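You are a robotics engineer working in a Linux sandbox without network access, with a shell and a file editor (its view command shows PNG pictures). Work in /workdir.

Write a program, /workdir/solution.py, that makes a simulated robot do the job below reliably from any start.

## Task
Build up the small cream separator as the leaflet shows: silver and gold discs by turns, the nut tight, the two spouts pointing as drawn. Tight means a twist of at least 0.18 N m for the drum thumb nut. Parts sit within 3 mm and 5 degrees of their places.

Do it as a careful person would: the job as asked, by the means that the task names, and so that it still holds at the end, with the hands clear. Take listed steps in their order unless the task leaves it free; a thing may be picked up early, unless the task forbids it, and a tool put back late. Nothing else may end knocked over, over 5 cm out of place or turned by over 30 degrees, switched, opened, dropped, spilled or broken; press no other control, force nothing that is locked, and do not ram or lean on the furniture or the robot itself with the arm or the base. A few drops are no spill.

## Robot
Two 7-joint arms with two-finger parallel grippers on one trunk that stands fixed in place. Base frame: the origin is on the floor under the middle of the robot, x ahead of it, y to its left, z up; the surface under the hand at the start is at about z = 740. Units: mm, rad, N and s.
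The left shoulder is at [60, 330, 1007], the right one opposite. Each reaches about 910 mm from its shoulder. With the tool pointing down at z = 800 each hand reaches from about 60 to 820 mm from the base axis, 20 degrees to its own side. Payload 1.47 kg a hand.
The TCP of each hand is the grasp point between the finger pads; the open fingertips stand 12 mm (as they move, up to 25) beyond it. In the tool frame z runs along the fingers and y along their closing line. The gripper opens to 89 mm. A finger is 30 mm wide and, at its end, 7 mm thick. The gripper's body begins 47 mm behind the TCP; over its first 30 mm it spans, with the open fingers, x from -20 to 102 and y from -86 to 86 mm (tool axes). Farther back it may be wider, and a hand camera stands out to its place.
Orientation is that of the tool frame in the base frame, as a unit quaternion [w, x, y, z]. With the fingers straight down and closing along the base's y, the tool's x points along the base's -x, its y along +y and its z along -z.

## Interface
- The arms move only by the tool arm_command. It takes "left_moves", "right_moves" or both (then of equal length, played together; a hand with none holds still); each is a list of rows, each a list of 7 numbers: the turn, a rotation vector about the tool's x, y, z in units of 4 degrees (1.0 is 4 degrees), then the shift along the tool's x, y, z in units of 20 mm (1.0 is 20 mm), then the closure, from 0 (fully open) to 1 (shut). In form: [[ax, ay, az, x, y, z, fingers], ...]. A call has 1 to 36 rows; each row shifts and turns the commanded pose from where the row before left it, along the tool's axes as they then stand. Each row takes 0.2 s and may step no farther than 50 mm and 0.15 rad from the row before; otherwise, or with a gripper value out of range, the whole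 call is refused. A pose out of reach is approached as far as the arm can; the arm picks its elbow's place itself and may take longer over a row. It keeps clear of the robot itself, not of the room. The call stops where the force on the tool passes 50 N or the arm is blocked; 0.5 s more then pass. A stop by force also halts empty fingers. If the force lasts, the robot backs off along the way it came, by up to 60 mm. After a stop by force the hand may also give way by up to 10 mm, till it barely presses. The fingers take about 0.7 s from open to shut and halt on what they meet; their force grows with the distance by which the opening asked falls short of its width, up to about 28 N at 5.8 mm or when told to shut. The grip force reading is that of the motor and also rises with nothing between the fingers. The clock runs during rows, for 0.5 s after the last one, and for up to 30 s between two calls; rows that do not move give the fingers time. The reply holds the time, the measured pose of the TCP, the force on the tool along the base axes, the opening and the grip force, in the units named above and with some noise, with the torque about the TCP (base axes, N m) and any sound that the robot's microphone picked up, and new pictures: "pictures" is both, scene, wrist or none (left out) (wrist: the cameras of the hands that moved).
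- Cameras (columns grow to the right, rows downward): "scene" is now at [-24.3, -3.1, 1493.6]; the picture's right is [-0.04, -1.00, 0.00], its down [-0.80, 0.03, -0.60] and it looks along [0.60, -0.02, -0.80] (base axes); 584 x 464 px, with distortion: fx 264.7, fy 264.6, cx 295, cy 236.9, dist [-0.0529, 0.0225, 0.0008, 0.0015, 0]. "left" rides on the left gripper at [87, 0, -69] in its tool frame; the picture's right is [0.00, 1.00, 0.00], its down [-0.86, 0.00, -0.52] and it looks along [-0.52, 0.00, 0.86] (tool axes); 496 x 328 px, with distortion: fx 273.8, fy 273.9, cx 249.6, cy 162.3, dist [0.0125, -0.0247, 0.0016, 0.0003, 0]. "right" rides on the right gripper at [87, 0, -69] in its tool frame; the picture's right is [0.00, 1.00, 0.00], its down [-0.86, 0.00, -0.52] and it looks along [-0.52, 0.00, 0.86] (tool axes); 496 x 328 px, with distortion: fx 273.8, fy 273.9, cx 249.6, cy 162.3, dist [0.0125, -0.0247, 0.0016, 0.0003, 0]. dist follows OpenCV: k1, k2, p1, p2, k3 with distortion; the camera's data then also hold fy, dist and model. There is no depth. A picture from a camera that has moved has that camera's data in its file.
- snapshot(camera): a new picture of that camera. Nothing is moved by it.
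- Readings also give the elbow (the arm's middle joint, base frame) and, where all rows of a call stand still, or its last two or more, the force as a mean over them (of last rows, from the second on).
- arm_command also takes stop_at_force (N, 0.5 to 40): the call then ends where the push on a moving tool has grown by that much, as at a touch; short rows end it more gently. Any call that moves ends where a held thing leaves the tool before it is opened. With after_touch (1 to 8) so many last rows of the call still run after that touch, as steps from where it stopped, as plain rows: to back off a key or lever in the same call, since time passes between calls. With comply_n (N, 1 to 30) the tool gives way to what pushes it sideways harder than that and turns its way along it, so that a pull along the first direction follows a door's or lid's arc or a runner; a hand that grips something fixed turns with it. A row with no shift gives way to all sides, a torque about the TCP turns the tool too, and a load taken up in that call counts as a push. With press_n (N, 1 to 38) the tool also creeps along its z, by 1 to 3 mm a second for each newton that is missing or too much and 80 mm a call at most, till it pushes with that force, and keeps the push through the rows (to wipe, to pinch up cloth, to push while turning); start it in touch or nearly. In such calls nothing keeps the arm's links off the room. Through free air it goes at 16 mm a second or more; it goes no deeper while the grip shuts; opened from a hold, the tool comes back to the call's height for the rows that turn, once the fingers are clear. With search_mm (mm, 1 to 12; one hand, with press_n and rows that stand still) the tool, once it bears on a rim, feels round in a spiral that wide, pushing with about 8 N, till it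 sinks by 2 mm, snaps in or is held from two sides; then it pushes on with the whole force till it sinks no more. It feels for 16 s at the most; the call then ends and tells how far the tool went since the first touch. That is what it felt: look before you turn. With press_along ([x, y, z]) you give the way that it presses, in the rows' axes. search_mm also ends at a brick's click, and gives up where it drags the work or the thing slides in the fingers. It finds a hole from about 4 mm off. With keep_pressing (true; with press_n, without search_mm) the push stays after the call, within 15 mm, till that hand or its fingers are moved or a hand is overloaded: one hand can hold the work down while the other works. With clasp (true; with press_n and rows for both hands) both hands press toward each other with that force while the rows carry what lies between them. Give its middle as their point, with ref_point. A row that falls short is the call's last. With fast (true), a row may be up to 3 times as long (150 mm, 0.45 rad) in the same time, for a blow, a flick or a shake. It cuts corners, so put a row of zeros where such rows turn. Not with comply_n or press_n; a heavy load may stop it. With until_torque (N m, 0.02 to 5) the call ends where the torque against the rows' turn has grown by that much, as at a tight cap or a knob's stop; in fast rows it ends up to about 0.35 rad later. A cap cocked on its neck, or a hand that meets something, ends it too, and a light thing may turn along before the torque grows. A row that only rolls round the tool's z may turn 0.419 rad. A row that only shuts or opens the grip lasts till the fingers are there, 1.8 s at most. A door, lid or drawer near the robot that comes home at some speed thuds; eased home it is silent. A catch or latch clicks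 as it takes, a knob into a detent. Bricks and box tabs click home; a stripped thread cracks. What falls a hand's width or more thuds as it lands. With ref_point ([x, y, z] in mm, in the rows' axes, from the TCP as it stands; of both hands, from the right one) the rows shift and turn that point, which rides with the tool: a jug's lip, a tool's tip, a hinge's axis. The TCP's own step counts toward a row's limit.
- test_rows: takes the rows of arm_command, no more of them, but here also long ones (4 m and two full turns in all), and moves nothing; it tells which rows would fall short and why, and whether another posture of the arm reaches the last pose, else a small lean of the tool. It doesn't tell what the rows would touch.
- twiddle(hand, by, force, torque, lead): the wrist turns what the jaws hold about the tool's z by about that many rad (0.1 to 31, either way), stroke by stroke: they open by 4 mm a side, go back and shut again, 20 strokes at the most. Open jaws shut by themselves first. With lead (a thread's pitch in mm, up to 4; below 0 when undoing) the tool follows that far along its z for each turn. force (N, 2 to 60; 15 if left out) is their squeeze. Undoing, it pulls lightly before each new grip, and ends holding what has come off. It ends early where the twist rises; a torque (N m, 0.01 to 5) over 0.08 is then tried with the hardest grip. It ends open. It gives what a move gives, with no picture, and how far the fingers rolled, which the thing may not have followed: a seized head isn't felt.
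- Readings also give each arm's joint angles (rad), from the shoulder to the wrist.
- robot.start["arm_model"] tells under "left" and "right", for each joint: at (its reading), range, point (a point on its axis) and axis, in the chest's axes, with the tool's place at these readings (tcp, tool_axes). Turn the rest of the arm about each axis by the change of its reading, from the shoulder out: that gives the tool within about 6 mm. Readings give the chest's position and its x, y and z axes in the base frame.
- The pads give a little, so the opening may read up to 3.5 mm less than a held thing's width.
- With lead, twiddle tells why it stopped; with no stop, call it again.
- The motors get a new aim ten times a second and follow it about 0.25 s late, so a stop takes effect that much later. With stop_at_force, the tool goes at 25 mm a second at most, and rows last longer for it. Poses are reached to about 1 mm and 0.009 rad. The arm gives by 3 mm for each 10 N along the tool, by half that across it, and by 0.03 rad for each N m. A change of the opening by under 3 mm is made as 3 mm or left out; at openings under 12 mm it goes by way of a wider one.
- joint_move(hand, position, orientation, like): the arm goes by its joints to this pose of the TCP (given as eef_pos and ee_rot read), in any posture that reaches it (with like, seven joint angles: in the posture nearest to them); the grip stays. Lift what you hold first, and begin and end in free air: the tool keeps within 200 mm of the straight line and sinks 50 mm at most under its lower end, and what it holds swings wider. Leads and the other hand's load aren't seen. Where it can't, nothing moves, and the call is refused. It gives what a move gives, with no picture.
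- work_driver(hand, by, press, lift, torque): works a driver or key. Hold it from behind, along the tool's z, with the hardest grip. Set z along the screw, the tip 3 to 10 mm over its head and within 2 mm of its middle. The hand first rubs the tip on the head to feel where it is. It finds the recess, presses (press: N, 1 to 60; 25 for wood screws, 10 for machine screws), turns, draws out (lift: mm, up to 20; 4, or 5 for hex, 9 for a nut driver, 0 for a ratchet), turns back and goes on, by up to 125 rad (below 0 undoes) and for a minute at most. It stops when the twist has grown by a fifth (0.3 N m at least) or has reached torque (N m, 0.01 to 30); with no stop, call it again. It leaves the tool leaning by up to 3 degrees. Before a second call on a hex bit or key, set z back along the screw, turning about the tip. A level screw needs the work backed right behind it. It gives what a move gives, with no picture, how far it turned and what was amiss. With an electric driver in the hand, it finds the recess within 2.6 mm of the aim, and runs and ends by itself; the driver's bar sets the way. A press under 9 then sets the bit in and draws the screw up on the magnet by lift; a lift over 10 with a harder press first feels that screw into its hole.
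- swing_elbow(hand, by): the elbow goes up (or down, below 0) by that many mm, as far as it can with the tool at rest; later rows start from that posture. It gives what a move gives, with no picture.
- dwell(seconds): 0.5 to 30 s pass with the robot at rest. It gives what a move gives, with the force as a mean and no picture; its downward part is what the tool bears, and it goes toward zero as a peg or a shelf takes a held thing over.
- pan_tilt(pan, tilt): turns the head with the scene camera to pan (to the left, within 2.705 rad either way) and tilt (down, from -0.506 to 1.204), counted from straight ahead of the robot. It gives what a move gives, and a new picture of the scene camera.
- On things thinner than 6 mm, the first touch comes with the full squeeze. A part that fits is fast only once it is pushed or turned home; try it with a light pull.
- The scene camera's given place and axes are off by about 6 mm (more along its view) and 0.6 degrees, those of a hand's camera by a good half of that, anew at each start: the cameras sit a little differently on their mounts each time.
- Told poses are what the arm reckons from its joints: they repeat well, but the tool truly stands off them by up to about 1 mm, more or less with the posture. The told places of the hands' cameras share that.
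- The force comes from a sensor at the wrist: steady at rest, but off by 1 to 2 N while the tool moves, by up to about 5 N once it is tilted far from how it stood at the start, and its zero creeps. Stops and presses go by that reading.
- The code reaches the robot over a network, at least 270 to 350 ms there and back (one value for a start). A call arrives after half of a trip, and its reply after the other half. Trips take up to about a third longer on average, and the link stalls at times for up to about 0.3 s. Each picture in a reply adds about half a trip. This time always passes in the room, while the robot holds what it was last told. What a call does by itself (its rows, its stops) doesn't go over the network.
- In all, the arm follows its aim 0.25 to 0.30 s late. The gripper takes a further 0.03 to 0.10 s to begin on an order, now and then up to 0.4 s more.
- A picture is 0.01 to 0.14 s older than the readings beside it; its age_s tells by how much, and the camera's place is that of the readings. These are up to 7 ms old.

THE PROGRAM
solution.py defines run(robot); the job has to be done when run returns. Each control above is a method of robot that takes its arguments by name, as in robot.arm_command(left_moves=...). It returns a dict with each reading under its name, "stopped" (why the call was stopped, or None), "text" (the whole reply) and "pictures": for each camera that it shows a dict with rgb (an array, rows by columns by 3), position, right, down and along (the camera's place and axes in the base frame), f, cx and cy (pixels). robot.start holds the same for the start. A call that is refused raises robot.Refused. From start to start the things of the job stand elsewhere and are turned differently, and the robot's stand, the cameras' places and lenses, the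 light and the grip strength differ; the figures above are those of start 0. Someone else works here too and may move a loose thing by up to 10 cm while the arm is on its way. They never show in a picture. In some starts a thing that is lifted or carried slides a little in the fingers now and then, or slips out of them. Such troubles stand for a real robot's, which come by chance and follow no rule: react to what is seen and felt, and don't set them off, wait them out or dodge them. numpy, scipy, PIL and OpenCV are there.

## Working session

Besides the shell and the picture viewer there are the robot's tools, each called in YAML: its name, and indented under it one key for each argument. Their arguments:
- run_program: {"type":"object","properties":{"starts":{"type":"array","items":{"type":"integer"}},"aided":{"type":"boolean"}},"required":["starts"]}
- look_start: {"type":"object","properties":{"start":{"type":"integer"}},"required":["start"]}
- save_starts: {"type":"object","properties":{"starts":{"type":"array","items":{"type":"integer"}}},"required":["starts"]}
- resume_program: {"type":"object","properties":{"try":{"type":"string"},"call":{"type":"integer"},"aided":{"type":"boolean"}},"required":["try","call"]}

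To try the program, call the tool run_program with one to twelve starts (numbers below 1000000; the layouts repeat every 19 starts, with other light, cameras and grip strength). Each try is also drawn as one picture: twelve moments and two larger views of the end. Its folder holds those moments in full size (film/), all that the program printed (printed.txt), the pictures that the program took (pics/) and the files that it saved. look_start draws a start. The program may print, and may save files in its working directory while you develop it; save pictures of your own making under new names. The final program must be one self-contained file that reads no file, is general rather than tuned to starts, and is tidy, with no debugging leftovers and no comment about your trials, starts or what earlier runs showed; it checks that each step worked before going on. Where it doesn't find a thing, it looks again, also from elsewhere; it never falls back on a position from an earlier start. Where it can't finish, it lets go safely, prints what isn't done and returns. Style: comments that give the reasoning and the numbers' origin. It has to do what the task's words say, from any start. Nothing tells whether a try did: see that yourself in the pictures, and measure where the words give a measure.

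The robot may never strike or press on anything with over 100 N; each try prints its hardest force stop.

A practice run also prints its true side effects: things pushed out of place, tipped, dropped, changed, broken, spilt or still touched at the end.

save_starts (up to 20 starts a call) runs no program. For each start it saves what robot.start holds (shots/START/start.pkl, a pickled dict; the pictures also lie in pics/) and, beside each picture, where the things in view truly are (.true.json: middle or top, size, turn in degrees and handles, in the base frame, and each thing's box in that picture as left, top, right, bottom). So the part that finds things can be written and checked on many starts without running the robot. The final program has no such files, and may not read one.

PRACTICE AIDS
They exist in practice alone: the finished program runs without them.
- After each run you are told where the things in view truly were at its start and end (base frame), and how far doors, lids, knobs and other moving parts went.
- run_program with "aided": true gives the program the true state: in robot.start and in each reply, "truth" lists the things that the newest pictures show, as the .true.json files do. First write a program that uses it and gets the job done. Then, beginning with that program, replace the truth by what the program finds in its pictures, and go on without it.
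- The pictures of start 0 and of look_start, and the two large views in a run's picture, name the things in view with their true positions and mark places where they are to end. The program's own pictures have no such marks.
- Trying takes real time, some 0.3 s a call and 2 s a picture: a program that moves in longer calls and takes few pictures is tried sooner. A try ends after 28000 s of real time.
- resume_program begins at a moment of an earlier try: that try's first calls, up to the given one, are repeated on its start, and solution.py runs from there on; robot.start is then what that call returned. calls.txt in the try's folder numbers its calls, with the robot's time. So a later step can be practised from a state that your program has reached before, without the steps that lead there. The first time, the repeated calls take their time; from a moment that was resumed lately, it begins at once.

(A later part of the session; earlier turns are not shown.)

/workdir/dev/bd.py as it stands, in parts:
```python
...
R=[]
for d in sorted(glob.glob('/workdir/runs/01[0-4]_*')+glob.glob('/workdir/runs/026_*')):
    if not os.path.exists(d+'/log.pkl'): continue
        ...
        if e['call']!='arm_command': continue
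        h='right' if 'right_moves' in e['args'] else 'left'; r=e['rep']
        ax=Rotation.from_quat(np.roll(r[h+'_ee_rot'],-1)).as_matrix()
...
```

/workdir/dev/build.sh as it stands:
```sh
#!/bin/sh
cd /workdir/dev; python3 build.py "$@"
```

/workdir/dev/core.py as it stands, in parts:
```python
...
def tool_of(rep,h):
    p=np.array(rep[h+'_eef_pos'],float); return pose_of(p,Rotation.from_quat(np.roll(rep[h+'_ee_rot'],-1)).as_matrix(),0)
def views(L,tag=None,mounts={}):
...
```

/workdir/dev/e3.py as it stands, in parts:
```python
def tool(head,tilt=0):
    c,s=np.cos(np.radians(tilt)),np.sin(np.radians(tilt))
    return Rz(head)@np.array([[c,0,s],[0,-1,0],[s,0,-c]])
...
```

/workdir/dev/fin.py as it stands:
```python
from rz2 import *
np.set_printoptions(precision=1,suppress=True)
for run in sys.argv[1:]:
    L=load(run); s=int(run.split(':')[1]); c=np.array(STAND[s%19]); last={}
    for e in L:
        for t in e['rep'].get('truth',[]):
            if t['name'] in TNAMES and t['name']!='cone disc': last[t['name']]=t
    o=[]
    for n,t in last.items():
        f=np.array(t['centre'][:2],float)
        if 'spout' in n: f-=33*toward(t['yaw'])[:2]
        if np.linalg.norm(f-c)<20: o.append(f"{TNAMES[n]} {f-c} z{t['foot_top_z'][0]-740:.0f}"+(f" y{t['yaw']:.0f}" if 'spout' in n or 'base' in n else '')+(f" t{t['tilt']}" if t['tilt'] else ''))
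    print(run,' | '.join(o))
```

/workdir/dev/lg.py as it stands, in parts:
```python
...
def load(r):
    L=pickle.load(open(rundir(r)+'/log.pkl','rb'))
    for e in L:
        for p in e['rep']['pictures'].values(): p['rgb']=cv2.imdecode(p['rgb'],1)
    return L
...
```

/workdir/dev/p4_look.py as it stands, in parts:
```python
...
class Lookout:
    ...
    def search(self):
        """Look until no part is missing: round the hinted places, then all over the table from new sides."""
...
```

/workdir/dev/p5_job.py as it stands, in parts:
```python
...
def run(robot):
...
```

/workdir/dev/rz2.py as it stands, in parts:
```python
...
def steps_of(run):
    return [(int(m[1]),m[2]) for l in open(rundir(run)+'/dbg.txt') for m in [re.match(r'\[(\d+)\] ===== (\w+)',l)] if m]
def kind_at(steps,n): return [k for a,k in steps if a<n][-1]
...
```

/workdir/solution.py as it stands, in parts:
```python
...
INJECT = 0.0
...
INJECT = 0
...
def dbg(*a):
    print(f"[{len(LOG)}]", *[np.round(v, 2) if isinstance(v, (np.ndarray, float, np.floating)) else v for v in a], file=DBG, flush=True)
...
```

run_program:
  starts: [22,27,30,23,26,29]
  aided: true

```text
start 22: the program ran to its end; ended at 896 s after 239 calls; force stops 0; side effects: none; picture: runs/027_start22/film.png
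truly, at the start (base frame, mm): drum base middle [524.0, -147.0, 779.0], turned -25.0 degrees; cone disc middle [581.0, 196.0, 771.0], turned -87.0 degrees; cone disc middle [488.0, 279.0, 771.0], turned -87.0 degrees; cone disc middle [497.0, 103.0, 771.0], turned -87.0 degrees; cone disc middle [585.0, 108.0, 771.0], turned -87.0 degrees; cone disc middle [493.0, 191.0, 771.0], turned -87.0 degrees; top disc middle [576.0, 283.0, 775.0], turned -87.0 degrees; drum hood middle [486.0, -253.0, 770.0], turned 71.0 degrees; milk spout middle [511.0, -396.0, 759.0], turned -180.0 degrees; cream spout middle [730.0, -329.0, 759.0], turned -160.0 degrees; float chamber middle [489.0, -544.0, 762.0], turned 171.0 degrees; float middle [784.0, -461.0, 752.0], turned -84.0 degrees; milk tank middle [908.0, 171.0, 794.0], turned 68.0 degrees; drum thumb nut middle [546.0, -26.0, 746.0], turned -127.0 degrees; peg board middle [537.0, 193.0, 760.0], turned -87.0 degrees
truly, at the end (base frame, mm): milk spout middle [626.0, -77.0, 863.0], turned 136.0 degrees; cream spout middle [627.0, -123.0, 893.0], turned -136.0 degrees; float chamber middle [650.0, -100.0, 926.0], turned -143.0 degrees; milk tank middle [649.0, -101.0, 995.0], turned 72.0 degrees
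truly, parts that move: separator stand crank turns from 0 (shut) to 360 (open) degrees: 0 at the start, 0 to 0 on the way, 0 at the end
The separator is built up.
calls 239 cpu 43.2

start 27: the program ran to its end; ended at 1011 s after 265 calls; force stops 0; side effects: none; picture: runs/027_start27/film.png
truly, at the start (base frame, mm): drum base middle [734.0, -29.0, 779.0], turned 73.0 degrees; cone disc middle [505.0, 100.0, 771.0], turned -92.0 degrees; cone disc middle [420.0, 191.0, 771.0], turned -92.0 degrees; cone disc middle [414.0, 15.0, 771.0], turned -92.0 degrees; cone disc middle [502.0, 12.0, 771.0], turned -92.0 degrees; cone disc middle [417.0, 103.0, 771.0], turned -92.0 degrees; top disc middle [508.0, 188.0, 775.0], turned -92.0 degrees; drum hood middle [486.0, -93.0, 770.0], turned 38.0 degrees; milk spout middle [517.0, -273.0, 759.0], turned -67.0 degrees; cream spout middle [709.0, -299.0, 759.0], turned -114.0 degrees; float chamber middle [532.0, -549.0, 762.0], turned -162.0 degrees; float middle [723.0, -524.0, 752.0], turned 165.0 degrees; milk tank middle [715.0, 322.0, 794.0], turned -180.0 degrees; drum thumb nut middle [607.0, 30.0, 746.0], turned 74.0 degrees; peg board middle [461.0, 101.0, 760.0], turned -92.0 degrees
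truly, at the end (base frame, mm): milk spout middle [576.0, -75.0, 863.0], turned 135.0 degrees; cream spout middle [575.0, -123.0, 893.0], turned -136.0 degrees; float chamber middle [600.0, -100.0, 926.0], turned -117.0 degrees; milk tank middle [600.0, -100.0, 995.0], turned 142.0 degrees
truly, parts that move: separator stand crank turns from 0 (shut) to 360 (open) degrees: 0 at the start, 0 to 0 on the way, 0 at the end
Trouble: the right hand stopped short (stopped in row 15 (right hand): the held thing left the tool; the commanded pose is now the measured one).
Trouble: the right hand stopped short (stopped in row 9 (right hand): the held thing left the tool; the commanded pose is now the measured one).
The separator is built up.
calls 265 cpu 85.8

start 30: the program ran to its end; ended at 1137 s after 292 calls; force stops 0; side effects: none; picture: runs/027_start30/film.png
truly, at the start (base frame, mm): drum base middle [354.0, -26.0, 779.0], turned -128.0 degrees; cone disc middle [363.0, 280.0, 771.0], turned -80.0 degrees; cone disc middle [261.0, 351.0, 771.0], turned -80.0 degrees; cone disc middle [292.0, 178.0, 771.0], turned -80.0 degrees; cone disc middle [379.0, 193.0, 771.0], turned -80.0 degrees; cone disc middle [277.0, 264.0, 771.0], turned -80.0 degrees; top disc middle [347.0, 367.0, 775.0], turned -80.0 degrees; drum hood middle [518.0, 137.0, 770.0], turned 128.0 degrees; milk spout middle [278.0, -221.0, 759.0], turned -104.0 degrees; cream spout middle [476.0, -241.0, 759.0], turned 13.0 degrees; float chamber middle [343.0, -487.0, 762.0], turned -9.0 degrees; float middle [567.0, -444.0, 752.0], turned 133.0 degrees; milk tank middle [694.0, 204.0, 794.0], turned -98.0 degrees; drum thumb nut middle [388.0, 57.0, 746.0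], turned -107.0 degrees; separator stand crank middle [552.0, -50.0, 781.0], turned to 0.0 degrees (shut 0.0, open 360.0); peg board middle [320.0, 272.0, 760.0], turned -80.0 degrees
truly, at the end (base frame, mm): milk spout middle [428.0, -24.0, 863.0], turned 132.0 degrees; cream spout middle [426.0, -72.0, 893.0], turned -136.0 degrees; float chamber middle [449.0, -50.0, 926.0], turned 25.0 degrees; milk tank middle [449.0, -50.0, 995.0], turned -128.0 degrees; peg board middle [320.0, 272.0, 760.0], turned -80.0 degrees
truly, parts that move: separator stand crank turns from 0 (shut) to 360 (open) degrees: 0 at the start, 0 to 0 on the way, 0 at the end
Trouble: the drum base is not where it was.
Trouble: the drum base has shifted in the fingers.
Trouble: the left hand stopped short (stopped in row 9 (left hand): the held thing left the tool; the commanded pose is now the measured one).
Trouble: the right hand stopped short (stopped in row 5 (right hand): the held thing left the tool; the commanded pose is now the measured one).
The separator is built up.
calls 292 cpu 101.9

start 23: the program ran to its end; ended at 1127 s after 296 calls; force stops 0; side effects: none; picture: runs/027_start23/film.png
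truly, at the start (base frame, mm): drum base middle [722.0, 67.0, 779.0], turned 114.0 degrees; cone disc middle [477.0, 66.0, 771.0], turned -89.0 degrees; cone disc middle [388.0, 153.0, 771.0], turned -89.0 degrees; cone disc middle [390.0, -23.0, 771.0], turned -89.0 degrees; cone disc middle [478.0, -22.0, 771.0], turned -89.0 degrees; cone disc middle [389.0, 65.0, 771.0], turned -89.0 degrees; top disc middle [476.0, 154.0, 775.0], turned -89.0 degrees; drum hood middle [447.0, -172.0, 770.0], turned 50.0 degrees; milk spout middle [404.0, -371.0, 759.0], turned -89.0 degrees; cream spout middle [632.0, -340.0, 759.0], turned 18.0 degrees; float chamber middle [427.0, -589.0, 762.0], turned 78.0 degrees; float middle [652.0, -488.0, 752.0], turned -1.0 degrees; milk tank middle [689.0, 247.0, 794.0], turned -167.0 degrees; drum thumb nut middle [767.0, -49.0, 746.0], turned -103.0 degrees; separator stand crank middle [652.0, -150.0, 781.0], turned to 0.0 degrees (shut 0.0, open 360.0); peg board middle [433.0, 66.0, 760.0], turned -89.0 degrees
truly, at the end (base frame, mm): milk spout middle [526.0, -126.0, 863.0], turned 136.0 degrees; cream spout middle [525.0, -172.0, 893.0], turned -135.0 degrees; float chamber middle [549.0, -150.0, 926.0], turned 117.0 degrees; milk tank middle [549.0, -151.0, 995.0], turned 179.0 degrees
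truly, parts that move: separator stand crank turns from 0 (shut) to 360 (open) degrees: 0 at the start, 0 to 0 on the way, 0 at the end
Trouble: the left hand stopped short (stopped in row 6 (left hand): the held thing left the tool; the commanded pose is now the measured one).
Trouble: the right hand stopped short (stopped in row 4 (right hand): the held thing left the tool; the commanded pose is now the measured one).
Trouble: the right hand stopped short (stopped in row 6 (right hand): the held thing left the tool; the commanded pose is now the measured one).
Trouble: the milk tank is not where it was.
The separator is built up.
calls 296 cpu 122.6

start 26: the program ran to its end; ended at 830 s after 230 calls; force stops 0; side effects: none; picture: runs/027_start26/film.png
truly, at the start (base frame, mm): drum base middle [455.0, 27.0, 779.0], turned -25.0 degrees; cone disc middle [596.0, 250.0, 771.0], turned -98.0 degrees; cone disc middle [521.0, 350.0, 771.0], turned -98.0 degrees; cone disc middle [497.0, 175.0, 771.0], turned -98.0 degrees; cone disc middle [584.0, 163.0, 771.0], turned -98.0 degrees; cone disc middle [509.0, 262.0, 771.0], turned -98.0 degrees; top disc middle [608.0, 338.0, 775.0], turned -98.0 degrees; drum hood middle [474.0, -125.0, 770.0], turned -48.0 degrees; milk spout middle [511.0, -291.0, 759.0], turned -104.0 degrees; cream spout middle [714.0, -236.0, 759.0], turned -94.0 degrees; float chamber middle [459.0, -501.0, 762.0], turned 144.0 degrees; float middle [619.0, -446.0, 752.0], turned -145.0 degrees; milk tank middle [778.0, -13.0, 794.0], turned 27.0 degrees; drum thumb nut middle [576.0, 1.0, 746.0], turned 107.0 degrees; peg board middle [553.0, 256.0, 760.0], turned -98.0 degrees
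truly, at the end (base frame, mm): drum base middle [599.0, -100.0, 874.0], turned 0.0 degrees; cone disc middle [598.0, -100.0, 864.0], turned -115.0 degrees; cone disc middle [599.0, -100.0, 869.0], turned -99.0 degrees; cone disc middle [599.0, -100.0, 854.0], turned -117.0 degrees; cone disc middle [598.0, -100.0, 859.0], turned -115.0 degrees; cone disc middle [599.0, -101.0, 874.0], turned -82.0 degrees; top disc middle [599.0, -101.0, 883.0], turned -142.0 degrees; drum hood middle [599.0, -101.0, 873.0], turned -81.0 degrees; milk spout middle [577.0, -76.0, 863.0], turned 134.0 degrees; cream spout middle [577.0, -124.0, 893.0], turned -134.0 degrees; float chamber middle [600.0, -101.0, 926.0], turned -179.0 degrees; milk tank middle [601.0, -101.0, 995.0], turned 30.0 degrees; drum thumb nut middle [599.0, -100.0, 910.0], turned 164.0 degrees
truly, parts that move: separator stand crank turns from 0 (shut) to 360 (open) degrees: 0 at the start, 0 to 0 on the way, 0 at the end
The separator is built up.
calls 230 cpu 40.3

start 29: the program ran to its end; ended at 871 s after 240 calls; force stops 0; side effects: none; picture: runs/027_start29/film.png
truly, at the start (base frame, mm): drum base middle [380.0, -14.0, 779.0], turned -18.0 degrees; cone disc middle [473.0, 194.0, 771.0], turned -93.0 degrees; cone disc middle [390.0, 287.0, 771.0], turned -93.0 degrees; cone disc middle [380.0, 111.0, 771.0], turned -93.0 degrees; cone disc middle [468.0, 106.0, 771.0], turned -93.0 degrees; cone disc middle [385.0, 199.0, 771.0], turned -93.0 degrees; top disc middle [478.0, 281.0, 775.0], turned -93.0 degrees; drum hood middle [379.0, -141.0, 770.0], turned -19.0 degrees; milk spout middle [389.0, -303.0, 759.0], turned 77.0 degrees; cream spout middle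 [557.0, -358.0, 759.0], turned 96.0 degrees; float chamber middle [541.0, -562.0, 762.0], turned -152.0 degrees; float middle [706.0, -70.0, 752.0], turned 78.0 degrees; milk tank middle [736.0, 130.0, 794.0], turned 76.0 degrees; drum thumb nut middle [568.0, -169.0, 746.0], turned -50.0 degrees; separator stand crank middle [602.0, -100.0, 781.0], turned to 0.0 degrees (shut 0.0, open 360.0); peg board middle [429.0, 196.0, 760.0], turned -93.0 degrees
truly, at the end (base frame, mm): milk spout middle [476.0, -77.0, 863.0], turned 135.0 degrees; cream spout middle [477.0, -123.0, 893.0], turned -135.0 degrees; float chamber middle [501.0, -100.0, 926.0], turned -112.0 degrees; milk tank middle [501.0, -101.0, 995.0], turned 48.0 degrees
truly, parts that move: separator stand crank turns from 0 (shut) to 360 (open) degrees: 0 at the start, 0 to 0 on the way, 0 at the end
The separator is built up.
calls 240 cpu 41.9
```

```bash
cd /workdir/runs; cat > ../dev/sm.sh <<'E'
#!/bin/sh
# summary of troubles in a run
for d in /workdir/runs/$1*; do echo "== $(basename $d)"; grep -E "TROUBLE|INJECT|measure |SHORT|no look|stays|touch |felt|GAVE|Traceback|rolled \[|=====" $d/dbg.txt | sed -E 's/ +/ /g; s/===== (\w+) (\w)\w+ \[ ?([-0-9]+)\.[0-9]* ([-0-9]+).*/=\1:\2(\3,\4)/; s/stopped short \(stopped in row ([0-9]+).*left the tool.*/SLIP \1/; s/\.([0-9])[0-9]/.\1/g; s/TROUBLE the/!!/' | awk '/\] =/{p=$0; if(f)print; f=0; next} {if(p!=""&&!q[p]++ && !seen[p])print p; print; f=1}' | uniq | cut -c1-150; done
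E
chmod +x ../dev/sm.sh; ../dev/sm.sh 027; cd ../dev; python3 fin.py 027 2>&1 | cut -c1-220
```

```text
== 027_start22
== 027_start23
[29] =base:l(723,67)
[35] !! left hand SLIP 6
[44] measure base [661.0 -24.4 778.7] tip 0.3 low -0.3 0.8
[45] =base:r(661,-24)
[190] =milk:r(438,-295)
[196] !! right hand SLIP 4
[205] measure milk [ 409.8 -332.4 758.2] tip 0.2 low -0.9 0.9
[205] =milk:r(461,-314)
[233] =chamber:r(450,-538)
[241] !! right hand SLIP 6
[249] measure chamber [ 483.4 -527.2 761.3] tip 0.0 low -1.2 0.9
[249] =chamber:r(469,-579)
[275] =tank:l(691,248)
[277] !! milk tank is not where it was
[283] =tank:l(659,321)
== 027_start26
== 027_start27
[191] =chamber:r(545,-497)
[197] !! right hand SLIP 15
[210] measure chamber [ 713.8 -258.0 762.2] tip 0.4 low -0.6 0.9
[210] =chamber:r(719,-311)
[223] =float:r(720,-524)
[229] !! right hand SLIP 9
[238] measure float [ 685.4 -396.5 751.1] tip 1.6 low -1.5 0.8
[238] =float:r(685,-396)
== 027_start29
== 027_start30
[31] =base:r(354,-25)
[32] !! drum base is not where it was
[40] =base:l(294,47)
[46] !! drum base has shifted in the fingers
[57] measure base [290.7 51.9 779.0] tip 0.1 low 0.0 0.8
[58] =base:r(290,52)
[144] =top:l(346,366)
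[150] !! left hand SLIP 9
[159] measure top [527.4 282.1 753.0] tip 0.1 low -0.4 0.9
[159] =top:l(527,282)
[212] =milk:r(326,-151)
[217] !! right hand SLIP 5
[225] measure milk [ 288.7 -186.0 758.6] tip 0.0 low -0.3 0.9
[225] =milk:r(341,-174)
Traceback (most recent call last):
  File "/workdir/dev/fin.py", line 4, in <module>
    L=load(run); s=int(run.split(':')[1]); c=np.array(STAND[s%19]); last={}
                       ~~~~~~~~~~~~~~^^^
IndexError: list index out of range
```

```bash
cd /workdir/dev; python3 fin.py 27:22 27:23 27:26 27:27 27:29 27:30 2>&1 | cut -c1-260; ./build.sh inject=0.45
```

```text
27:22 base [0. 0.] z95 y-1 | top [0. 0.] z130 | hood [0. 1.] z103 | milk [-0.3  0.1] z104 y136 | cream [ 0.7 -0.1] z134 y-136 | chamber [0. 0.] z164 | float [1. 0.] z183 | tank [-1. -1.] z201 | nut [0. 0.] z163
27:23 base [1. 0.] z95 y90 | top [1. 1.] z130 | hood [1. 1.] z103 | milk [-0.3  1.1] z104 y136 | cream [-1.7  1.3] z134 y-135 | chamber [-1.  0.] z164 | float [1. 0.] z183 | tank [-1. -1.] z201 | nut [1. 0.] z163
27:26 base [-1.  0.] z95 y0 | top [-1. -1.] z130 | hood [-1. -1.] z103 | milk [-0.1  0.3] z104 y134 | cream [-0.1 -0.3] z134 y-134 | chamber [ 0. -1.] z164 | float [1. 0.] z183 | tank [ 1. -1.] z201 | nut [-1.  0.] z163
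27:27 base [-1.  0.] z95 y90 | top [0. 0.] z130 | hood [0. 0.] z103 | milk [-0.7  1.7] z104 y135 | cream [-1.3 -0.1] z134 y-136 | chamber [0. 0.] z164 | float [0. 0.] z183 | tank [0. 0.] z201 | nut [-1.  0.] z163
27:29 base [0. 0.] z95 y-1 | top [-1.  1.] z130 | hood [-1.  0.] z103 | milk [-0.7 -0.3] z104 y135 | cream [0.3 0.3] z134 y-135 | chamber [1. 0.] z164 | float [1. 0.] z183 | tank [ 1. -1.] z201 | nut [0. 0.] z163
27:30 base [1. 1.] z95 y-90 | top [1. 0.] z130 | hood [1. 1.] z103 | milk [0.1 1.5] z104 y132 | cream [-0.3  0.9] z134 y-136 | chamber [-1.  0.] z164 | float [1. 1.] z183 | tank [-1.  0.] z201 | nut [1. 1.] z163
```

run_program:
  starts: [19,20,21,24,25,28]
  aided: true

```text
start 19: the program ran to its end; ended at 1880 s after 485 calls; force stops 0; side effects: none; picture: runs/028_start19/film.png
truly, at the start (base frame, mm): drum base middle [410.0, 112.0, 779.0], turned 74.0 degrees; cone disc middle [485.0, 314.0, 771.0], turned -110.0 degrees; cone disc middle [431.0, 426.0, 771.0], turned -110.0 degrees; cone disc middle [372.0, 261.0, 771.0], turned -110.0 degrees; cone disc middle [455.0, 231.0, 771.0], turned -110.0 degrees; cone disc middle [402.0, 343.0, 771.0], turned -110.0 degrees; top disc middle [514.0, 396.0, 775.0], turned -110.0 degrees; drum hood middle [409.0, -40.0, 770.0], turned -78.0 degrees; milk spout middle [408.0, -219.0, 759.0], turned -87.0 degrees; cream spout middle [589.0, -114.0, 760.0], turned 176.0 degrees; float chamber middle [492.0, -398.0, 762.0], turned -10.0 degrees; float middle [641.0, -352.0, 752.0], turned 78.0 degrees; milk tank middle [798.0, 233.0, 794.0], turned 46.0 degrees; drum thumb nut middle [525.0, 149.0, 746.0], turned -61.0 degrees; peg board middle [443.0, 328.0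, 760.0], turned -110.0 degrees; separator stand crank middle [652.0, 0.0, 781.0], turned to 0.0 degrees (shut 0.0, open 360.0)
truly, at the end (base frame, mm): milk spout middle [525.0, 24.0, 863.0], turned 136.0 degrees; cream spout middle [527.0, -24.0, 893.0], turned -135.0 degrees; float chamber middle [549.0, 0.0, 926.0], turned 30.0 degrees; milk tank middle [550.0, -1.0, 995.0], turned 19.0 degrees; separator stand crank middle [652.0, 0.0, 781.0], turned to 0.0 degrees (shut 0.0, open 360.0)
truly, parts that move: separator stand crank turns from 0 (shut) to 360 (open) degrees: 0 at the start, 0 to 0 on the way, 0 at the end
calls 485 cpu 242.0

start 20: the program ran to its end; ended at 1095 s after 283 calls; force stops 0; side effects: none; picture: runs/028_start20/film.png
truly, at the start (base frame, mm): drum base middle [636.0, -55.0, 779.0], turned 158.0 degrees; cone disc middle [413.0, 195.0, 771.0], turned -96.0 degrees; cone disc middle [335.0, 292.0, 771.0], turned -96.0 degrees; cone disc middle [316.0, 117.0, 771.0], turned -96.0 degrees; cone disc middle [403.0, 107.0, 771.0], turned -96.0 degrees; cone disc middle [325.0, 204.0, 771.0], turned -96.0 degrees; top disc middle [422.0, 282.0, 775.0], turned -96.0 degrees; drum hood middle [362.0, -87.0, 770.0], turned -31.0 degrees; milk spout middle [354.0, -312.0, 759.0], turned 140.0 degrees; cream spout middle [572.0, -277.0, 759.0], turned 118.0 degrees; float chamber middle [372.0, -524.0, 762.0], turned -131.0 degrees; float middle [615.0, -474.0, 752.0], turned -20.0 degrees; milk tank middle [659.0, 218.0, 794.0], turned -96.0 degrees; drum thumb nut middle [537.0, 39.0, 746.0], turned -44.0 degrees; peg board middle [369.0, 199.0, 760.0], turned -96.0 degrees; separator stand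 crank middle [602.0, -100.0, 781.0], turned to 0.0 degrees (shut 0.0, open 360.0)
truly, at the end (base frame, mm): milk spout middle [476.0, -78.0, 863.0], turned 136.0 degrees; cream spout middle [478.0, -125.0, 893.0], turned -136.0 degrees; float chamber middle [501.0, -101.0, 926.0], turned -81.0 degrees; milk tank middle [500.0, -100.0, 995.0], turned -129.0 degrees; separator stand crank middle [602.0, -100.0, 781.0], turned to -0.0 degrees (shut 0.0, open 360.0)
truly, parts that move: separator stand crank turns from 0 (shut) to 360 (open) degrees: 0 at the start, 0 to 0 on the way, -0 at the end
calls 283 cpu 80.6

start 21: the program ran to its end; ended at 1263 s after 336 calls; force stops 0; side effects: none; picture: runs/028_start21/film.png
truly, at the start (base frame, mm): drum base middle [429.0, -51.0, 779.0], turned -92.0 degrees; cone disc middle [526.0, 154.0, 771.0], turned -90.0 degrees; cone disc middle [438.0, 241.0, 771.0], turned -90.0 degrees; cone disc middle [438.0, 65.0, 771.0], turned -90.0 degrees; cone disc middle [526.0, 66.0, 771.0], turned -90.0 degrees; cone disc middle [438.0, 153.0, 771.0], turned -90.0 degrees; top disc middle [526.0, 242.0, 775.0], turned -90.0 degrees; drum hood middle [724.0, -17.0, 770.0], turned 121.0 degrees; milk spout middle [447.0, -206.0, 759.0], turned 80.0 degrees; cream spout middle [711.0, -259.0, 759.0], turned -93.0 degrees; float chamber middle [488.0, -602.0, 762.0], turned 23.0 degrees; float middle [671.0, -399.0, 752.0], turned -160.0 degrees; milk tank middle [806.0, 225.0, 794.0], turned -151.0 degrees; drum thumb nut middle [641.0, 65.0, 746.0], turned 158.0 degrees; peg board middle [482.0, 153.0, 760.0], turned -90.0 degrees
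truly, at the end (base frame, mm): milk spout middle [576.0, -127.0, 863.0], turned 136.0 degrees; cream spout middle [576.0, -173.0, 893.0], turned -134.0 degrees; float chamber middle [600.0, -150.0, 926.0], turned 64.0 degrees; milk tank middle [600.0, -150.0, 995.0], turned 167.0 degrees; separator stand crank middle [702.0, -150.0, 781.0], turned to 0.0 degrees (shut 0.0, open 360.0)
truly, parts that move: separator stand crank turns from 0 (shut) to 360 (open) degrees: 0 at the start, 0 to 0 on the way, 0 at the end
calls 336 cpu 184.9

start 24: the program ran to its end; ended at 3848 s after 699 calls; force stops 0; side effects: sep hood on the floor; picture: runs/028_start24/film.png
truly, at the start (base frame, mm): drum base middle [423.0, -84.0, 779.0], turned -87.0 degrees; cone disc middle [558.0, 109.0, 771.0], turned -96.0 degrees; cone disc middle [479.0, 205.0, 771.0], turned -96.0 degrees; cone disc middle [462.0, 30.0, 771.0], turned -96.0 degrees; cone disc middle [549.0, 21.0, 771.0], turned -96.0 degrees; cone disc middle [470.0, 118.0, 771.0], turned -96.0 degrees; top disc middle [567.0, 196.0, 775.0], turned -96.0 degrees; drum hood middle [448.0, -221.0, 770.0], turned -5.0 degrees; milk spout middle [465.0, -398.0, 759.0], turned -51.0 degrees; cream spout middle [690.0, -317.0, 759.0], turned -73.0 degrees; float chamber middle [501.0, -635.0, 762.0], turned 64.0 degrees; milk tank middle [758.0, 204.0, 794.0], turned 126.0 degrees; drum thumb nut middle [784.0, -68.0, 746.0], turned 78.0 degrees; peg board middle [514.0, 113.0, 760.0], turned -96.0 degrees
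truly, at the end (base frame, mm): drum base middle [600.0, -150.0, 874.0], turned -90.0 degrees; cone disc middle [600.0, -150.0, 864.0], turned -114.0 degrees; cone disc middle [600.0, -150.0, 869.0], turned -88.0 degrees; cone disc middle [600.0, -149.0, 854.0], turned -116.0 degrees; cone disc middle [600.0, -149.0, 859.0], turned -116.0 degrees; cone disc middle [740.0, 52.0, 748.0], turned 79.0 degrees; top disc middle [601.0, -150.0, 878.0], turned -89.0 degrees; milk spout middle [469.0, -421.0, 759.0], turned -51.0 degrees; cream spout middle [690.0, -317.0, 759.0], turned -73.0 degrees; float chamber middle [501.0, -635.0, 762.0], turned 64.0 degrees; float middle [710.0, -473.0, 752.0], turned 58.0 degrees; milk tank middle [758.0, 204.0, 794.0], turned 126.0 degrees; drum thumb nut middle [784.0, -68.0, 746.0], turned 78.0 degrees
truly, parts that move: separator stand crank turns from 0 (shut) to 360 (open) degrees: 0 at the start, 0 to 0 on the way, -0 at the end
gave up silver
gave up hood
calls 699 cpu 1153.8

start 25: the program ran to its end; ended at 3684 s after 485 calls; force stops 0; side effects: sep skim on the floor; picture: runs/028_start25/film.png
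truly, at the start (base frame, mm): drum base middle [415.0, -105.0, 779.0], turned 53.0 degrees; cone disc middle [478.0, 151.0, 771.0], turned -88.0 degrees; cone disc middle [387.0, 235.0, 771.0], turned -88.0 degrees; cone disc middle [393.0, 60.0, 771.0], turned -88.0 degrees; cone disc middle [481.0, 63.0, 771.0], turned -88.0 degrees; cone disc middle [390.0, 148.0, 771.0], turned -88.0 degrees; top disc middle [475.0, 239.0, 775.0], turned -88.0 degrees; drum hood middle [662.0, -196.0, 770.0], turned 165.0 degrees; milk spout middle [406.0, -332.0, 759.0], turned 116.0 degrees; cream spout middle [624.0, -361.0, 759.0], turned 143.0 degrees; float chamber middle [534.0, -673.0, 762.0], turned 8.0 degrees; float middle [629.0, -553.0, 752.0], turned -118.0 degrees; milk tank middle [751.0, 137.0, 794.0], turned -84.0 degrees; drum thumb nut middle [542.0, -35.0, 746.0], turned 168.0 degrees; peg board middle [434.0, 149.0, 760.0], turned -88.0 degrees; separator stand crank middle [652.0, -150.0, 781.0], turned to 0.0 degrees (shut 0.0, open 360.0)
truly, at the end (base frame, mm): drum base middle [550.0, -150.0, 874.0], turned -2.0 degrees; drum hood middle [549.0, -151.0, 873.0], turned 110.0 degrees; cream spout middle [624.0, -361.0, 759.0], turned 143.0 degrees; float chamber middle [534.0, -673.0, 762.0], turned 8.0 degrees; float middle [629.0, -553.0, 752.0], turned -118.0 degrees; milk tank middle [751.0, 137.0, 794.0], turned -84.0 degrees; drum thumb nut middle [550.0, -150.0, 910.0], turned -111.0 degrees
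truly, parts that move: separator stand crank turns from 0 (shut) to 360 (open) degrees: 0 at the start, 0 to 0 on the way, 0 at the end
gave up milk
calls 485 cpu 1587.5

start 28: the program ran to its end; ended at 7487 s after 979 calls; force stops 0; side effects: none; picture: runs/028_start28/film.png
truly, at the start (base frame, mm): drum base middle [485.0, 8.0, 779.0], turned -147.0 degrees; cone disc middle [572.0, 209.0, 771.0], turned -85.0 degrees; cone disc middle [477.0, 289.0, 771.0], turned -85.0 degrees; cone disc middle [492.0, 114.0, 771.0], turned -85.0 degrees; cone disc middle [580.0, 121.0, 771.0], turned -85.0 degrees; cone disc middle [485.0, 201.0, 771.0], turned -85.0 degrees; top disc middle [565.0, 296.0, 775.0], turned -85.0 degrees; drum hood middle [512.0, -120.0, 770.0], turned 153.0 degrees; milk spout middle [531.0, -309.0, 759.0], turned 165.0 degrees; cream spout middle [753.0, -320.0, 759.0], turned 131.0 degrees; float chamber middle [611.0, -558.0, 762.0], turned 67.0 degrees; float middle [758.0, -508.0, 752.0], turned -11.0 degrees; milk tank middle [730.0, 226.0, 794.0], turned 89.0 degrees; drum thumb nut middle [565.0, -9.0, 746.0], turned 171.0 degrees; peg board middle [529.0, 205.0, 760.0], turned -85.0 degrees
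truly, at the end (base frame, mm): cone disc middle [763.0, -55.0, 748.0], turned -121.0 degrees; cone disc middle [865.0, -226.0, 748.0], turned 24.0 degrees; drum hood middle [649.0, -100.0, 873.0], turned 169.0 degrees; milk spout middle [626.0, -76.0, 863.0], turned 136.0 degrees; cream spout middle [626.0, -124.0, 893.0], turned -135.0 degrees; float chamber middle [662.0, -480.0, 762.0], turned -78.0 degrees; float middle [758.0, -508.0, 752.0], turned -11.0 degrees; milk tank middle [730.0, 226.0, 794.0], turned 89.0 degrees; drum thumb nut middle [650.0, -100.0, 910.0], turned -74.0 degrees
truly, parts that move: separator stand crank turns from 0 (shut) to 360 (open) degrees: 0 at the start, 0 to 0 on the way, 0 at the end
gave up silver
gave up silver
gave up chamber
calls 979 cpu 3090.2
```

```bash
cd /workdir/runs; ../dev/sm.sh 028_start24 | grep -v "injected slip" | cut -c1-110 | head -60; ../dev/sm.sh 028_start25 | grep -v "injected slip" | cut -c1-110 | tail -22 | head -12
```

```text
== 028_start24
[81] =gold:r(478,206)
[86] INJECT gold 6
[95] measure gold [557.5 106.9 769.5] tip 0.1 low 21.2 0.8
[95] =gold:r(557,106)
[110] =silver:r(469,118)
[115] INJECT silver 16
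[127] measure silver [753.7 71.4 749.9] tip 179.1 low 1.5 0.7
[127] =silver:l(744,66)
[139] rolled [ 2.9 2.1 -2.1 0.4 -0.5 0.3] 54.0 [0.4 1.3 6. ] [46.1]
[145] measure silver [695.3 68.5 747.2] tip 0.7 low -1.3 0.9
[145] =silver:l(695,68)
[152] touch -5.9 -4.4 [-0.9 0.6 3.4]
[153] stays down 15.0
[155] =silver:l(695,68)
[160] touch -6.0 -4.5 [-1.5 0.6 3.8]
[161] stays down 21.0
[163] =silver:l(698,69)
[168] touch -5.8 -4.3 [-0.9 0.6 3.7]
[169] stays down 21.0
[171] =silver:l(698,68)
[176] touch -6.1 -4.6 [-1.1 0.2 3.7]
[177] stays down 36.0
[179] =silver:l(700,68)
[184] touch -5.9 -4.4 [-1.4 0.3 3.5]
[185] stays down 36.0
[187] =silver:l(701,67)
[192] touch -6.0 -4.5 [-0.6 0.2 3.5]
[193] stays down 51.0
[195] =silver:l(701,66)
[200] touch -5.7 -4.2 [-0.6 -0.9 3.3]
[210] =silver:r(557,112)
[212] !! silver disc is not where it was
[221] measure silver [556.6 110.1 772.5] tip 30.0 low 11.4 0.8
[221] =silver:l(557,104)
[237] measure silver [671.3 61.2 746.9 ] tip 0.6 low -1.6 0.9
[237] =silver:l(671,61)
[242] touch -5.8 -4.3 [-1.4 0.9 3.9]
[252] =silver:r(556,113)
[254] !! silver disc is not where it was
[263] measure silver [556.9 110.1 772.5] tip 27.5 low 12.2 0.8
[263] =silver:l(556,105)
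[279] measure silver [672.1 56.9 746.6] tip 0.5 low -1.8 0.8
[279] =silver:l(672,56)
[284] touch -5.9 -4.4 [-1.4 0.5 3.4]
[285] stays down 51.0
[287] =silver:l(672,56)
[292] touch -5.8 -4.3 [-1.4 0.5 3.7]
[302] =silver:r(557,114)
[304] !! silver disc is not where it was
[313] measure silver [556.8 111.3 772.3] tip 30.4 low 11.0 0.8
[313] =silver:l(556,105)
[328] measure silver [667.2 58.7 746.7] tip 0.8 low -1.9 0.9
[328] =silver:l(667,58)
[333] touch -5.9 -4.4 [-1.7 0.5 3.4]
[343] =silver:r(556,112)
[345] !! silver disc is not where it was
[354] measure silver [556.9 110.1 771.9] tip 30.0 low 10.7 0.8
[354] =silver:l(556,104)
[370] measure silver [673.0 59.8 746.8] tip 1.0 low -1.9 0.9
[352] measure milk [ 242.1 -414.5 804.8] tip 117.3 low 5.8 0.3
[358] measure milk [207.4 273.1 780.2] tip 58.6 low -15.1 0.3
[371] measure milk [ 296.3 -479.8 802.5 ] tip 100.5 low 3.3 0.2
[373] !! milk spout was not found
[381] measure milk [286.1 -41.3 790.4] tip 95.6 low -7.7 0.3
[384] measure milk [310.5 -16.8 787.2] tip 127.3 low -9.2 0.2
[387] measure milk [ 313.1 -190.9 804.1] tip 117.2 low 5.1 0.2
[390] measure milk [ 277.4 -135.7 802.5] tip 89.9 low 5.9 0.2
[396] measure milk [ 279.2 -180.0 775.5] tip 47.5 low -16.5 0.3
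[403] measure milk [221.0 100.8 803.6] tip 59.2 low 8.1 0.2
[411] measure milk [ 273.3 -430.8 790.9] tip 96.5 low -7.4 0.3
[417] measure milk [255.1 291.6 804.9] tip 90.7 low 8.1 0.3
```

```bash
cd /workdir/runs; ../dev/sm.sh 028_start28 | grep -v "injected slip" | cut -c1-100 | grep -v "touch" | head -90
```

```text
== 028_start28
[27] =base:r(484,8)
[34] INJECT base 7
[43] measure base [505.3 -3.8 778.2] tip 0.1 low -0.7 0.9
[44] =base:r(505,-3)
[57] =silver:r(492,113)
[62] INJECT silver 14
[74] measure silver [390.2 -36.8 781.8] tip 70.6 low 12.7 0.2
[76] measure silver [ 392.2 -110.6 748.6] tip 92.1 low -19.0 0.2
[80] measure silver [519.4 -96.3 769.1] tip 94.5 low 1.8 0.4
[82] measure silver [ 864.5 -226.7 746.7] tip 179.4 low -1.6 0.8
[82] =silver:r(484,202)
[108] =silver:r(573,208)
[113] INJECT silver 13
[125] measure silver [762.6 -55.4 747.2] tip 0.1 low -1.0 1.0
[125] TROUBLE no hand can take the silver disc
[138] measure silver [292.4 266.3 764.3] tip 90.0 low -3.6 0.3
[142] measure silver [305.3 -29.2 770.5] tip 90.5 low 2.6 0.3
[144] measure silver [288.3 94.0 764.3 ] tip 87.1 low -4.0 0.3
[147] measure silver [ 620.7 -122. 853.9] tip 121.2 low 93.5 0.2
[151] measure silver [ 312.9 -202.0 787.5] tip 100.7 low 21.2 0.3
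[153] measure silver [ 259.8 -115.3 766.7] tip 94.0 low -0.7 0.3
[156] measure silver [ 403.5 -199.4 772.9] tip 107.4 low 8.2 0.4
[159] measure silver [ 304.4 -398.6 781.8] tip 67.3 low 12.8 0.3
[161] measure silver [ 262.4 -312.7 774.0] tip 101.3 low 7.9 0.3
[164] measure silver [ 399.1 -379.7 761.2] tip 73.7 low -7.9 0.3
[166] measure silver [ 851.2 -778.0 748.4] tip 110.4 low -15.3 0.2
[172] measure silver [315.5 232.3 761.0] tip 101.6 low -5.0 0.3
[174] measure silver [269.5 139.3 761.3] tip 64.1 low -7.4 0.3
[177] measure silver [400.9 253.1 763.8] tip 90.3 low -4.0 0.3
[182] measure silver [256.5 97.4 772.7] tip 65.0 low 3.8 0.3
[184] measure silver [239.8 -20.9 747.9 ] tip 89.7 low -20.1 0.3
[187] measure silver [401.9 95.1 777.0] tip 66.7 low 8.0 0.2
[192] measure silver [ 256.2 -226.8 771. ] tip 90.1 low 3.0 0.2
[194] measure silver [ 395.1 -447.6 752.6] tip 89.9 low -15.3 0.2
[199] measure silver [ 505.4 -463.4 761.1] tip 129.4 low 3.7 0.1
[202] measure silver [ 390.6 -624.8 757.8] tip 92.3 low -9.9 0.2
[204] measure silver [ 327.3 -500.7 779.0] tip 111.2 low 15.4 0.2
[207] measure silver [ 534.7 -358.2 765.3] tip 90.4 low -2.6 0.6
[207] =silver:r(535,-357)
[210] !! fingers met something over the silver disc
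[219] measure silver [ 394.4 -196.6 767.5] tip 101.7 low 1.5 0.2
[222] measure silver [ 592.7 -365.9 762.7] tip 97.2 low -4.1 0.6
[222] =silver:r(588,-367)
[223] !! silver disc is not where it was
[231] measure silver [ 406. -201.1 764.7] tip 117.4 low 3.0 0.3
[233] measure silver [ 422.8 -617.8 765.3] tip 117.3 low 3.5 0.2
[237] measure silver [ 404.7 -416.4 753.8 ] tip 71.3 low -15.3 0.3
[239] measure silver [ 375.0 -275.2 743.4] tip 122.8 low -16.3 0.3
[242] measure silver [ 603.3 -347.6 751.8] tip 78.6 low -17.2 0.5
[244] measure silver [ 606.1 -557.2 764.4] tip 27.3 low 4.3 0.3
[249] measure silver [268.8 247.1 813.5] tip 92.7 low 45.9 0.3
[253] measure silver [310.5 -22.0 805.9 ] tip 91.4 low 38.0 0.3
[255] measure silver [275.7 58.8 771.1 ] tip 110.1 low 7.1 0.2
[258] measure silver [ 636.6 -116.0 833.4] tip 115.0 low 70.9 0.3
[258] measure silver [ 865.9 -227.2 745.8] tip 177.9 low -2.8 0.7
[263] measure silver [ 239.7 -234.1 749.0] tip 89.8 low -18.9 0.3
[267] measure silver [ 301.5 -209.1 772.9] tip 76.9 low 3.8 0.3
[273] measure silver [ 254.7 -308.4 803.0] tip 109.4 low 38.8 0.3
[275] measure silver [ 321.2 -401.4 765.5] tip 88.0 low -2.6 0.3
[278] measure silver [ 400.5 -380.3 764.1] tip 74.4 low -5.0 0.4
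[280] measure silver [ 849.7 -785.5 751.0] tip 112.6 low -12.1 0.3
[286] measure silver [252.1 240.9 783.8] tip 91.5 low 16.0 0.4
[288] measure silver [251.4 141.6 756.7 ] tip 120.7 low -3.9 0.3
[291] measure silver [386.2 280.2 776.7] tip 128.9 low 19.2 0.3
[296] measure silver [284.7 -28.5 809.7 ] tip 94.2 low 42.2 0.3
[298] measure silver [255.7 58.6 746.5] tip 93.5 low -21.0 0.2
[304] measure silver [ 332.8 -307.5 752.6] tip 83.2 low -16.1 0.2
[306] measure silver [ 392.5 -215.9 745.0] tip 93.6 low -22.4 0.2
[309] measure silver [ 593.5 -360.8 752.6 ] tip 118.9 low -8.6 0.6
[312] measure silver [ 391.0 -619.6 771.2] tip 93.6 low 3.7 0.2
[315] measure silver [ 531.7 -359.1 751.3] tip 86.4 low -17.1 0.6
[317] measure silver [ 406.6 -480.0 757.9] tip 134.5 low 2.7 0.2
[317] TROUBLE no hand can take the silver disc
[325] measure silver [ 564.7 -370.0 744.6] tip 120.7 low -15.9 0.6
[328] measure silver [ 398.9 -179.5 759.7] tip 58.5 low -8.4 0.3
[334] measure silver [ 354.9 -276.8 778.5] tip 88.6 low 10.3 0.3
[336] measure silver [ 864.6 -226.4 745.9] tip 179.2 low -2.4 0.9
[341] measure silver [404.1 -76.5 778.0] tip 108.9 low 13.7 0.4
[344] measure silver [ 393.9 -400.9 743.0] tip 116.9 low -18.8 0.5
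[346] measure silver [ 302.9 -395.5 748.5] tip 126.7 low -9.8 0.3
[352] measure silver [281.7 265.4 763.1] tip 83.0 low -5.6 0.3
[356] measure silver [316.2 -16.4 791.2] tip 91.4 low 23.4 0.3
[358] measure silver [284.5 51.1 795.7] tip 91.4 low 27.9 0.3
[364] measure silver [ 311.1 -202.9 787.5] tip 101.2 low 21.4 0.3
[366] measure silver [ 288.7 -110.4 788.8] tip 66.3 low 19.8 0.4
[370] measure silver [ 391.1 -409.0 770.2] tip 94.0 low 2.7 0.4
[372] measure silver [ 389.9 -613.5 771.4 ] tip 92.6 low 3.7 0.2
[377] measure silver [ 399.6 -366.9 749.2] tip 129.8 low -7.8 0.3
[379] measure silver [ 852.2 -781.4 745.7 ] tip 111.7 low -17.7 0.2
```

```bash
cd /workdir/dev; cat > sl2.py <<'E'
from rz2 import *
for d in sorted(glob.glob('/workdir/runs/01[0-4]_*')+glob.glob('/workdir/runs/027_*')):
    if not os.path.exists(d+'/log.pkl'): continue
    L=pickle.load(open(d+'/log.pkl','rb')); run=os.path.basename(d).replace('_start',':'); S=steps_of(run); t0=0; st=np.array(STAND[int(run.split(':')[1])%19])
    for e in L:
        r=e['rep']
        if e['tag']=='shut': t0=r['time_s']; h='right' if 'right_moves' in e['args'] else 'left'; z0=r[h+'_eef_pos'][2]; p0=np.array(r[h+'_eef_pos'][:2])
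        if 'left the tool' in (r.get('stopped') or '') and e['tag']!='release':
            p=np.array(r[h+'_eef_pos']); print(run,e['n'],e['tag'],kind_at(S,e['n']),'t %.1f'%(r['time_s']-t0),'up %.0f'%(p[2]-z0),'moved %.0f'%np.linalg.norm(p[:2]-p0),'to stand %.0f'%np.linalg.norm(p[:2]-st),re.search(r'row (\d+)',r['stopped'])[1],len(e['args'][h+'_moves']))
E
python3 sl2.py; grep -E "placed|felt" ../runs/028_start24/dbg.txt | sed -n '6,9p'; python3 lg.py 28:28 140,149,205,124 0.7 4
```

```text
[208] placed 6.78 [ 0.  -0.2  0.7] 54.3
[250] placed 6.48 [-0.3  0.3  0.7] 54.0
[300] placed 6.58 [-0.2 -0.3  0.8] 54.0
[341] placed 6.48 [-0.6 -0.5  0.7] 54.0Traceback (most recent call last):
  File "/workdir/dev/sl2.py", line 7, in <module>
    if e['tag']=='shut': t0=r['time_s']; h='right' if 'right_moves' in e['args'] else 'left'; z0=r[h+'_eef_pos'][2]; p0=np.array(r[h+'_eef_pos'][:2])
                            ~^^^^^^^^^^
KeyError: 'time_s'
```

View /workdir/tmp/a.png

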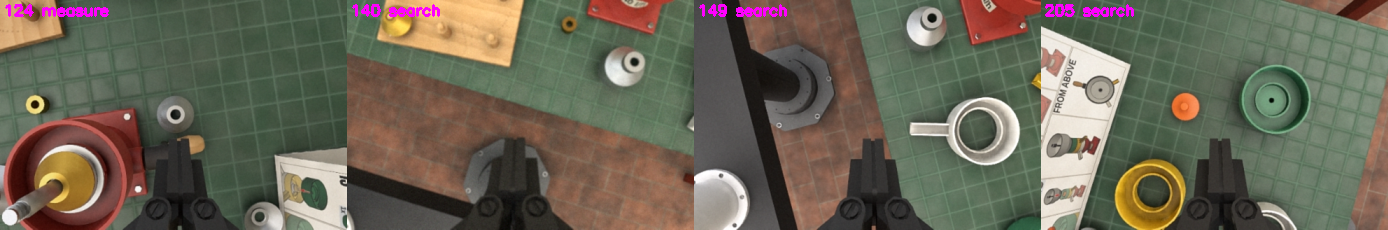

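```bash
cd /workdir/dev; sed -i "s/if e\['tag'\]=='shut':/if e['tag']=='shut' and 'time_s' in r:/" sl2.py; python3 sl2.py
```

```text
Traceback (most recent call last):
  File "/workdir/dev/sl2.py", line 9, in <module>
    p=np.array(r[h+'_eef_pos']); print(run,e['n'],e['tag'],kind_at(S,e['n']),'t %.1f'%(r['time_s']-t0),'up %.0f'%(p[2]-z0),'moved %.0f'%np.linalg.norm(p[:2]-p0),'to stand %.0f'%np.linalg.norm(p[:2]-st),re.search(r'row (\d+)',r['stopped'])[1],len(e['args'][h+'_moves']))
                 ^
NameError: name 'h' is not defined
```

```bash
cd /workdir/dev; sed -i "s/if e\['tag'\]=='shut' and 'time_s' in r:/if e['tag'] in('shut',) and e['call']=='arm_command':/; s/t0=0; st=/t0=None; st=/; s/if 'left the tool' in/if t0 and 'left the tool' in/" sl2.py; python3 sl2.py
```

```text
011:9 140 hover hood t 4.6 up 39 moved 1 to stand 139 1 11
012:12 144 lift nut t 1.9 up 30 moved 1 to stand 231 5 5
012:8 86 hover gold t 5.4 up 175 moved 280 to stand 61 11 15
013:17 130 lift gold t 1.5 up 28 moved 1 to stand 173 4 5
013:2 66 shut silver t 0.0 up 0 moved 0 to stand 224 2 2
013:2 107 shut silver t 0.0 up 0 moved 0 to stand 225 2 2
013:2 165 place silver t 22.3 up 160 moved 193 to stand 1 3 3
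013:2 180 shut silver t 0.0 up 0 moved 0 to stand 225 2 2
014:23 32 hover base t 5.7 up 134 moved 187 to stand 91 12 16
014:26 127 hover hood t 4.5 up 90 moved 4 to stand 126 7 18
014:26 183 lift milk t 1.9 up 30 moved 1 to stand 131 5 5
014:27 128 hover hood t 4.0 up 90 moved 2 to stand 117 5 21
014:30 131 hover hood t 5.4 up 194 moved 107 to stand 92 11 15
027:23 35 hover base t 4.9 up 33 moved 124 to stand 154 6 16
027:23 196 hover milk t 4.1 up 55 moved 13 to stand 176 4 33
027:23 241 hover chamber t 4.3 up 30 moved 137 to stand 276 6 24
027:27 197 hover chamber t 6.3 up 155 moved 323 to stand 140 15 24
027:27 229 hover float t 4.7 up 31 moved 197 to stand 245 9 24
027:30 150 hover top t 5.1 up 56 moved 204 to stand 290 9 24
027:30 217 lift milk t 1.9 up 30 moved 0 to stand 160 5 5
```

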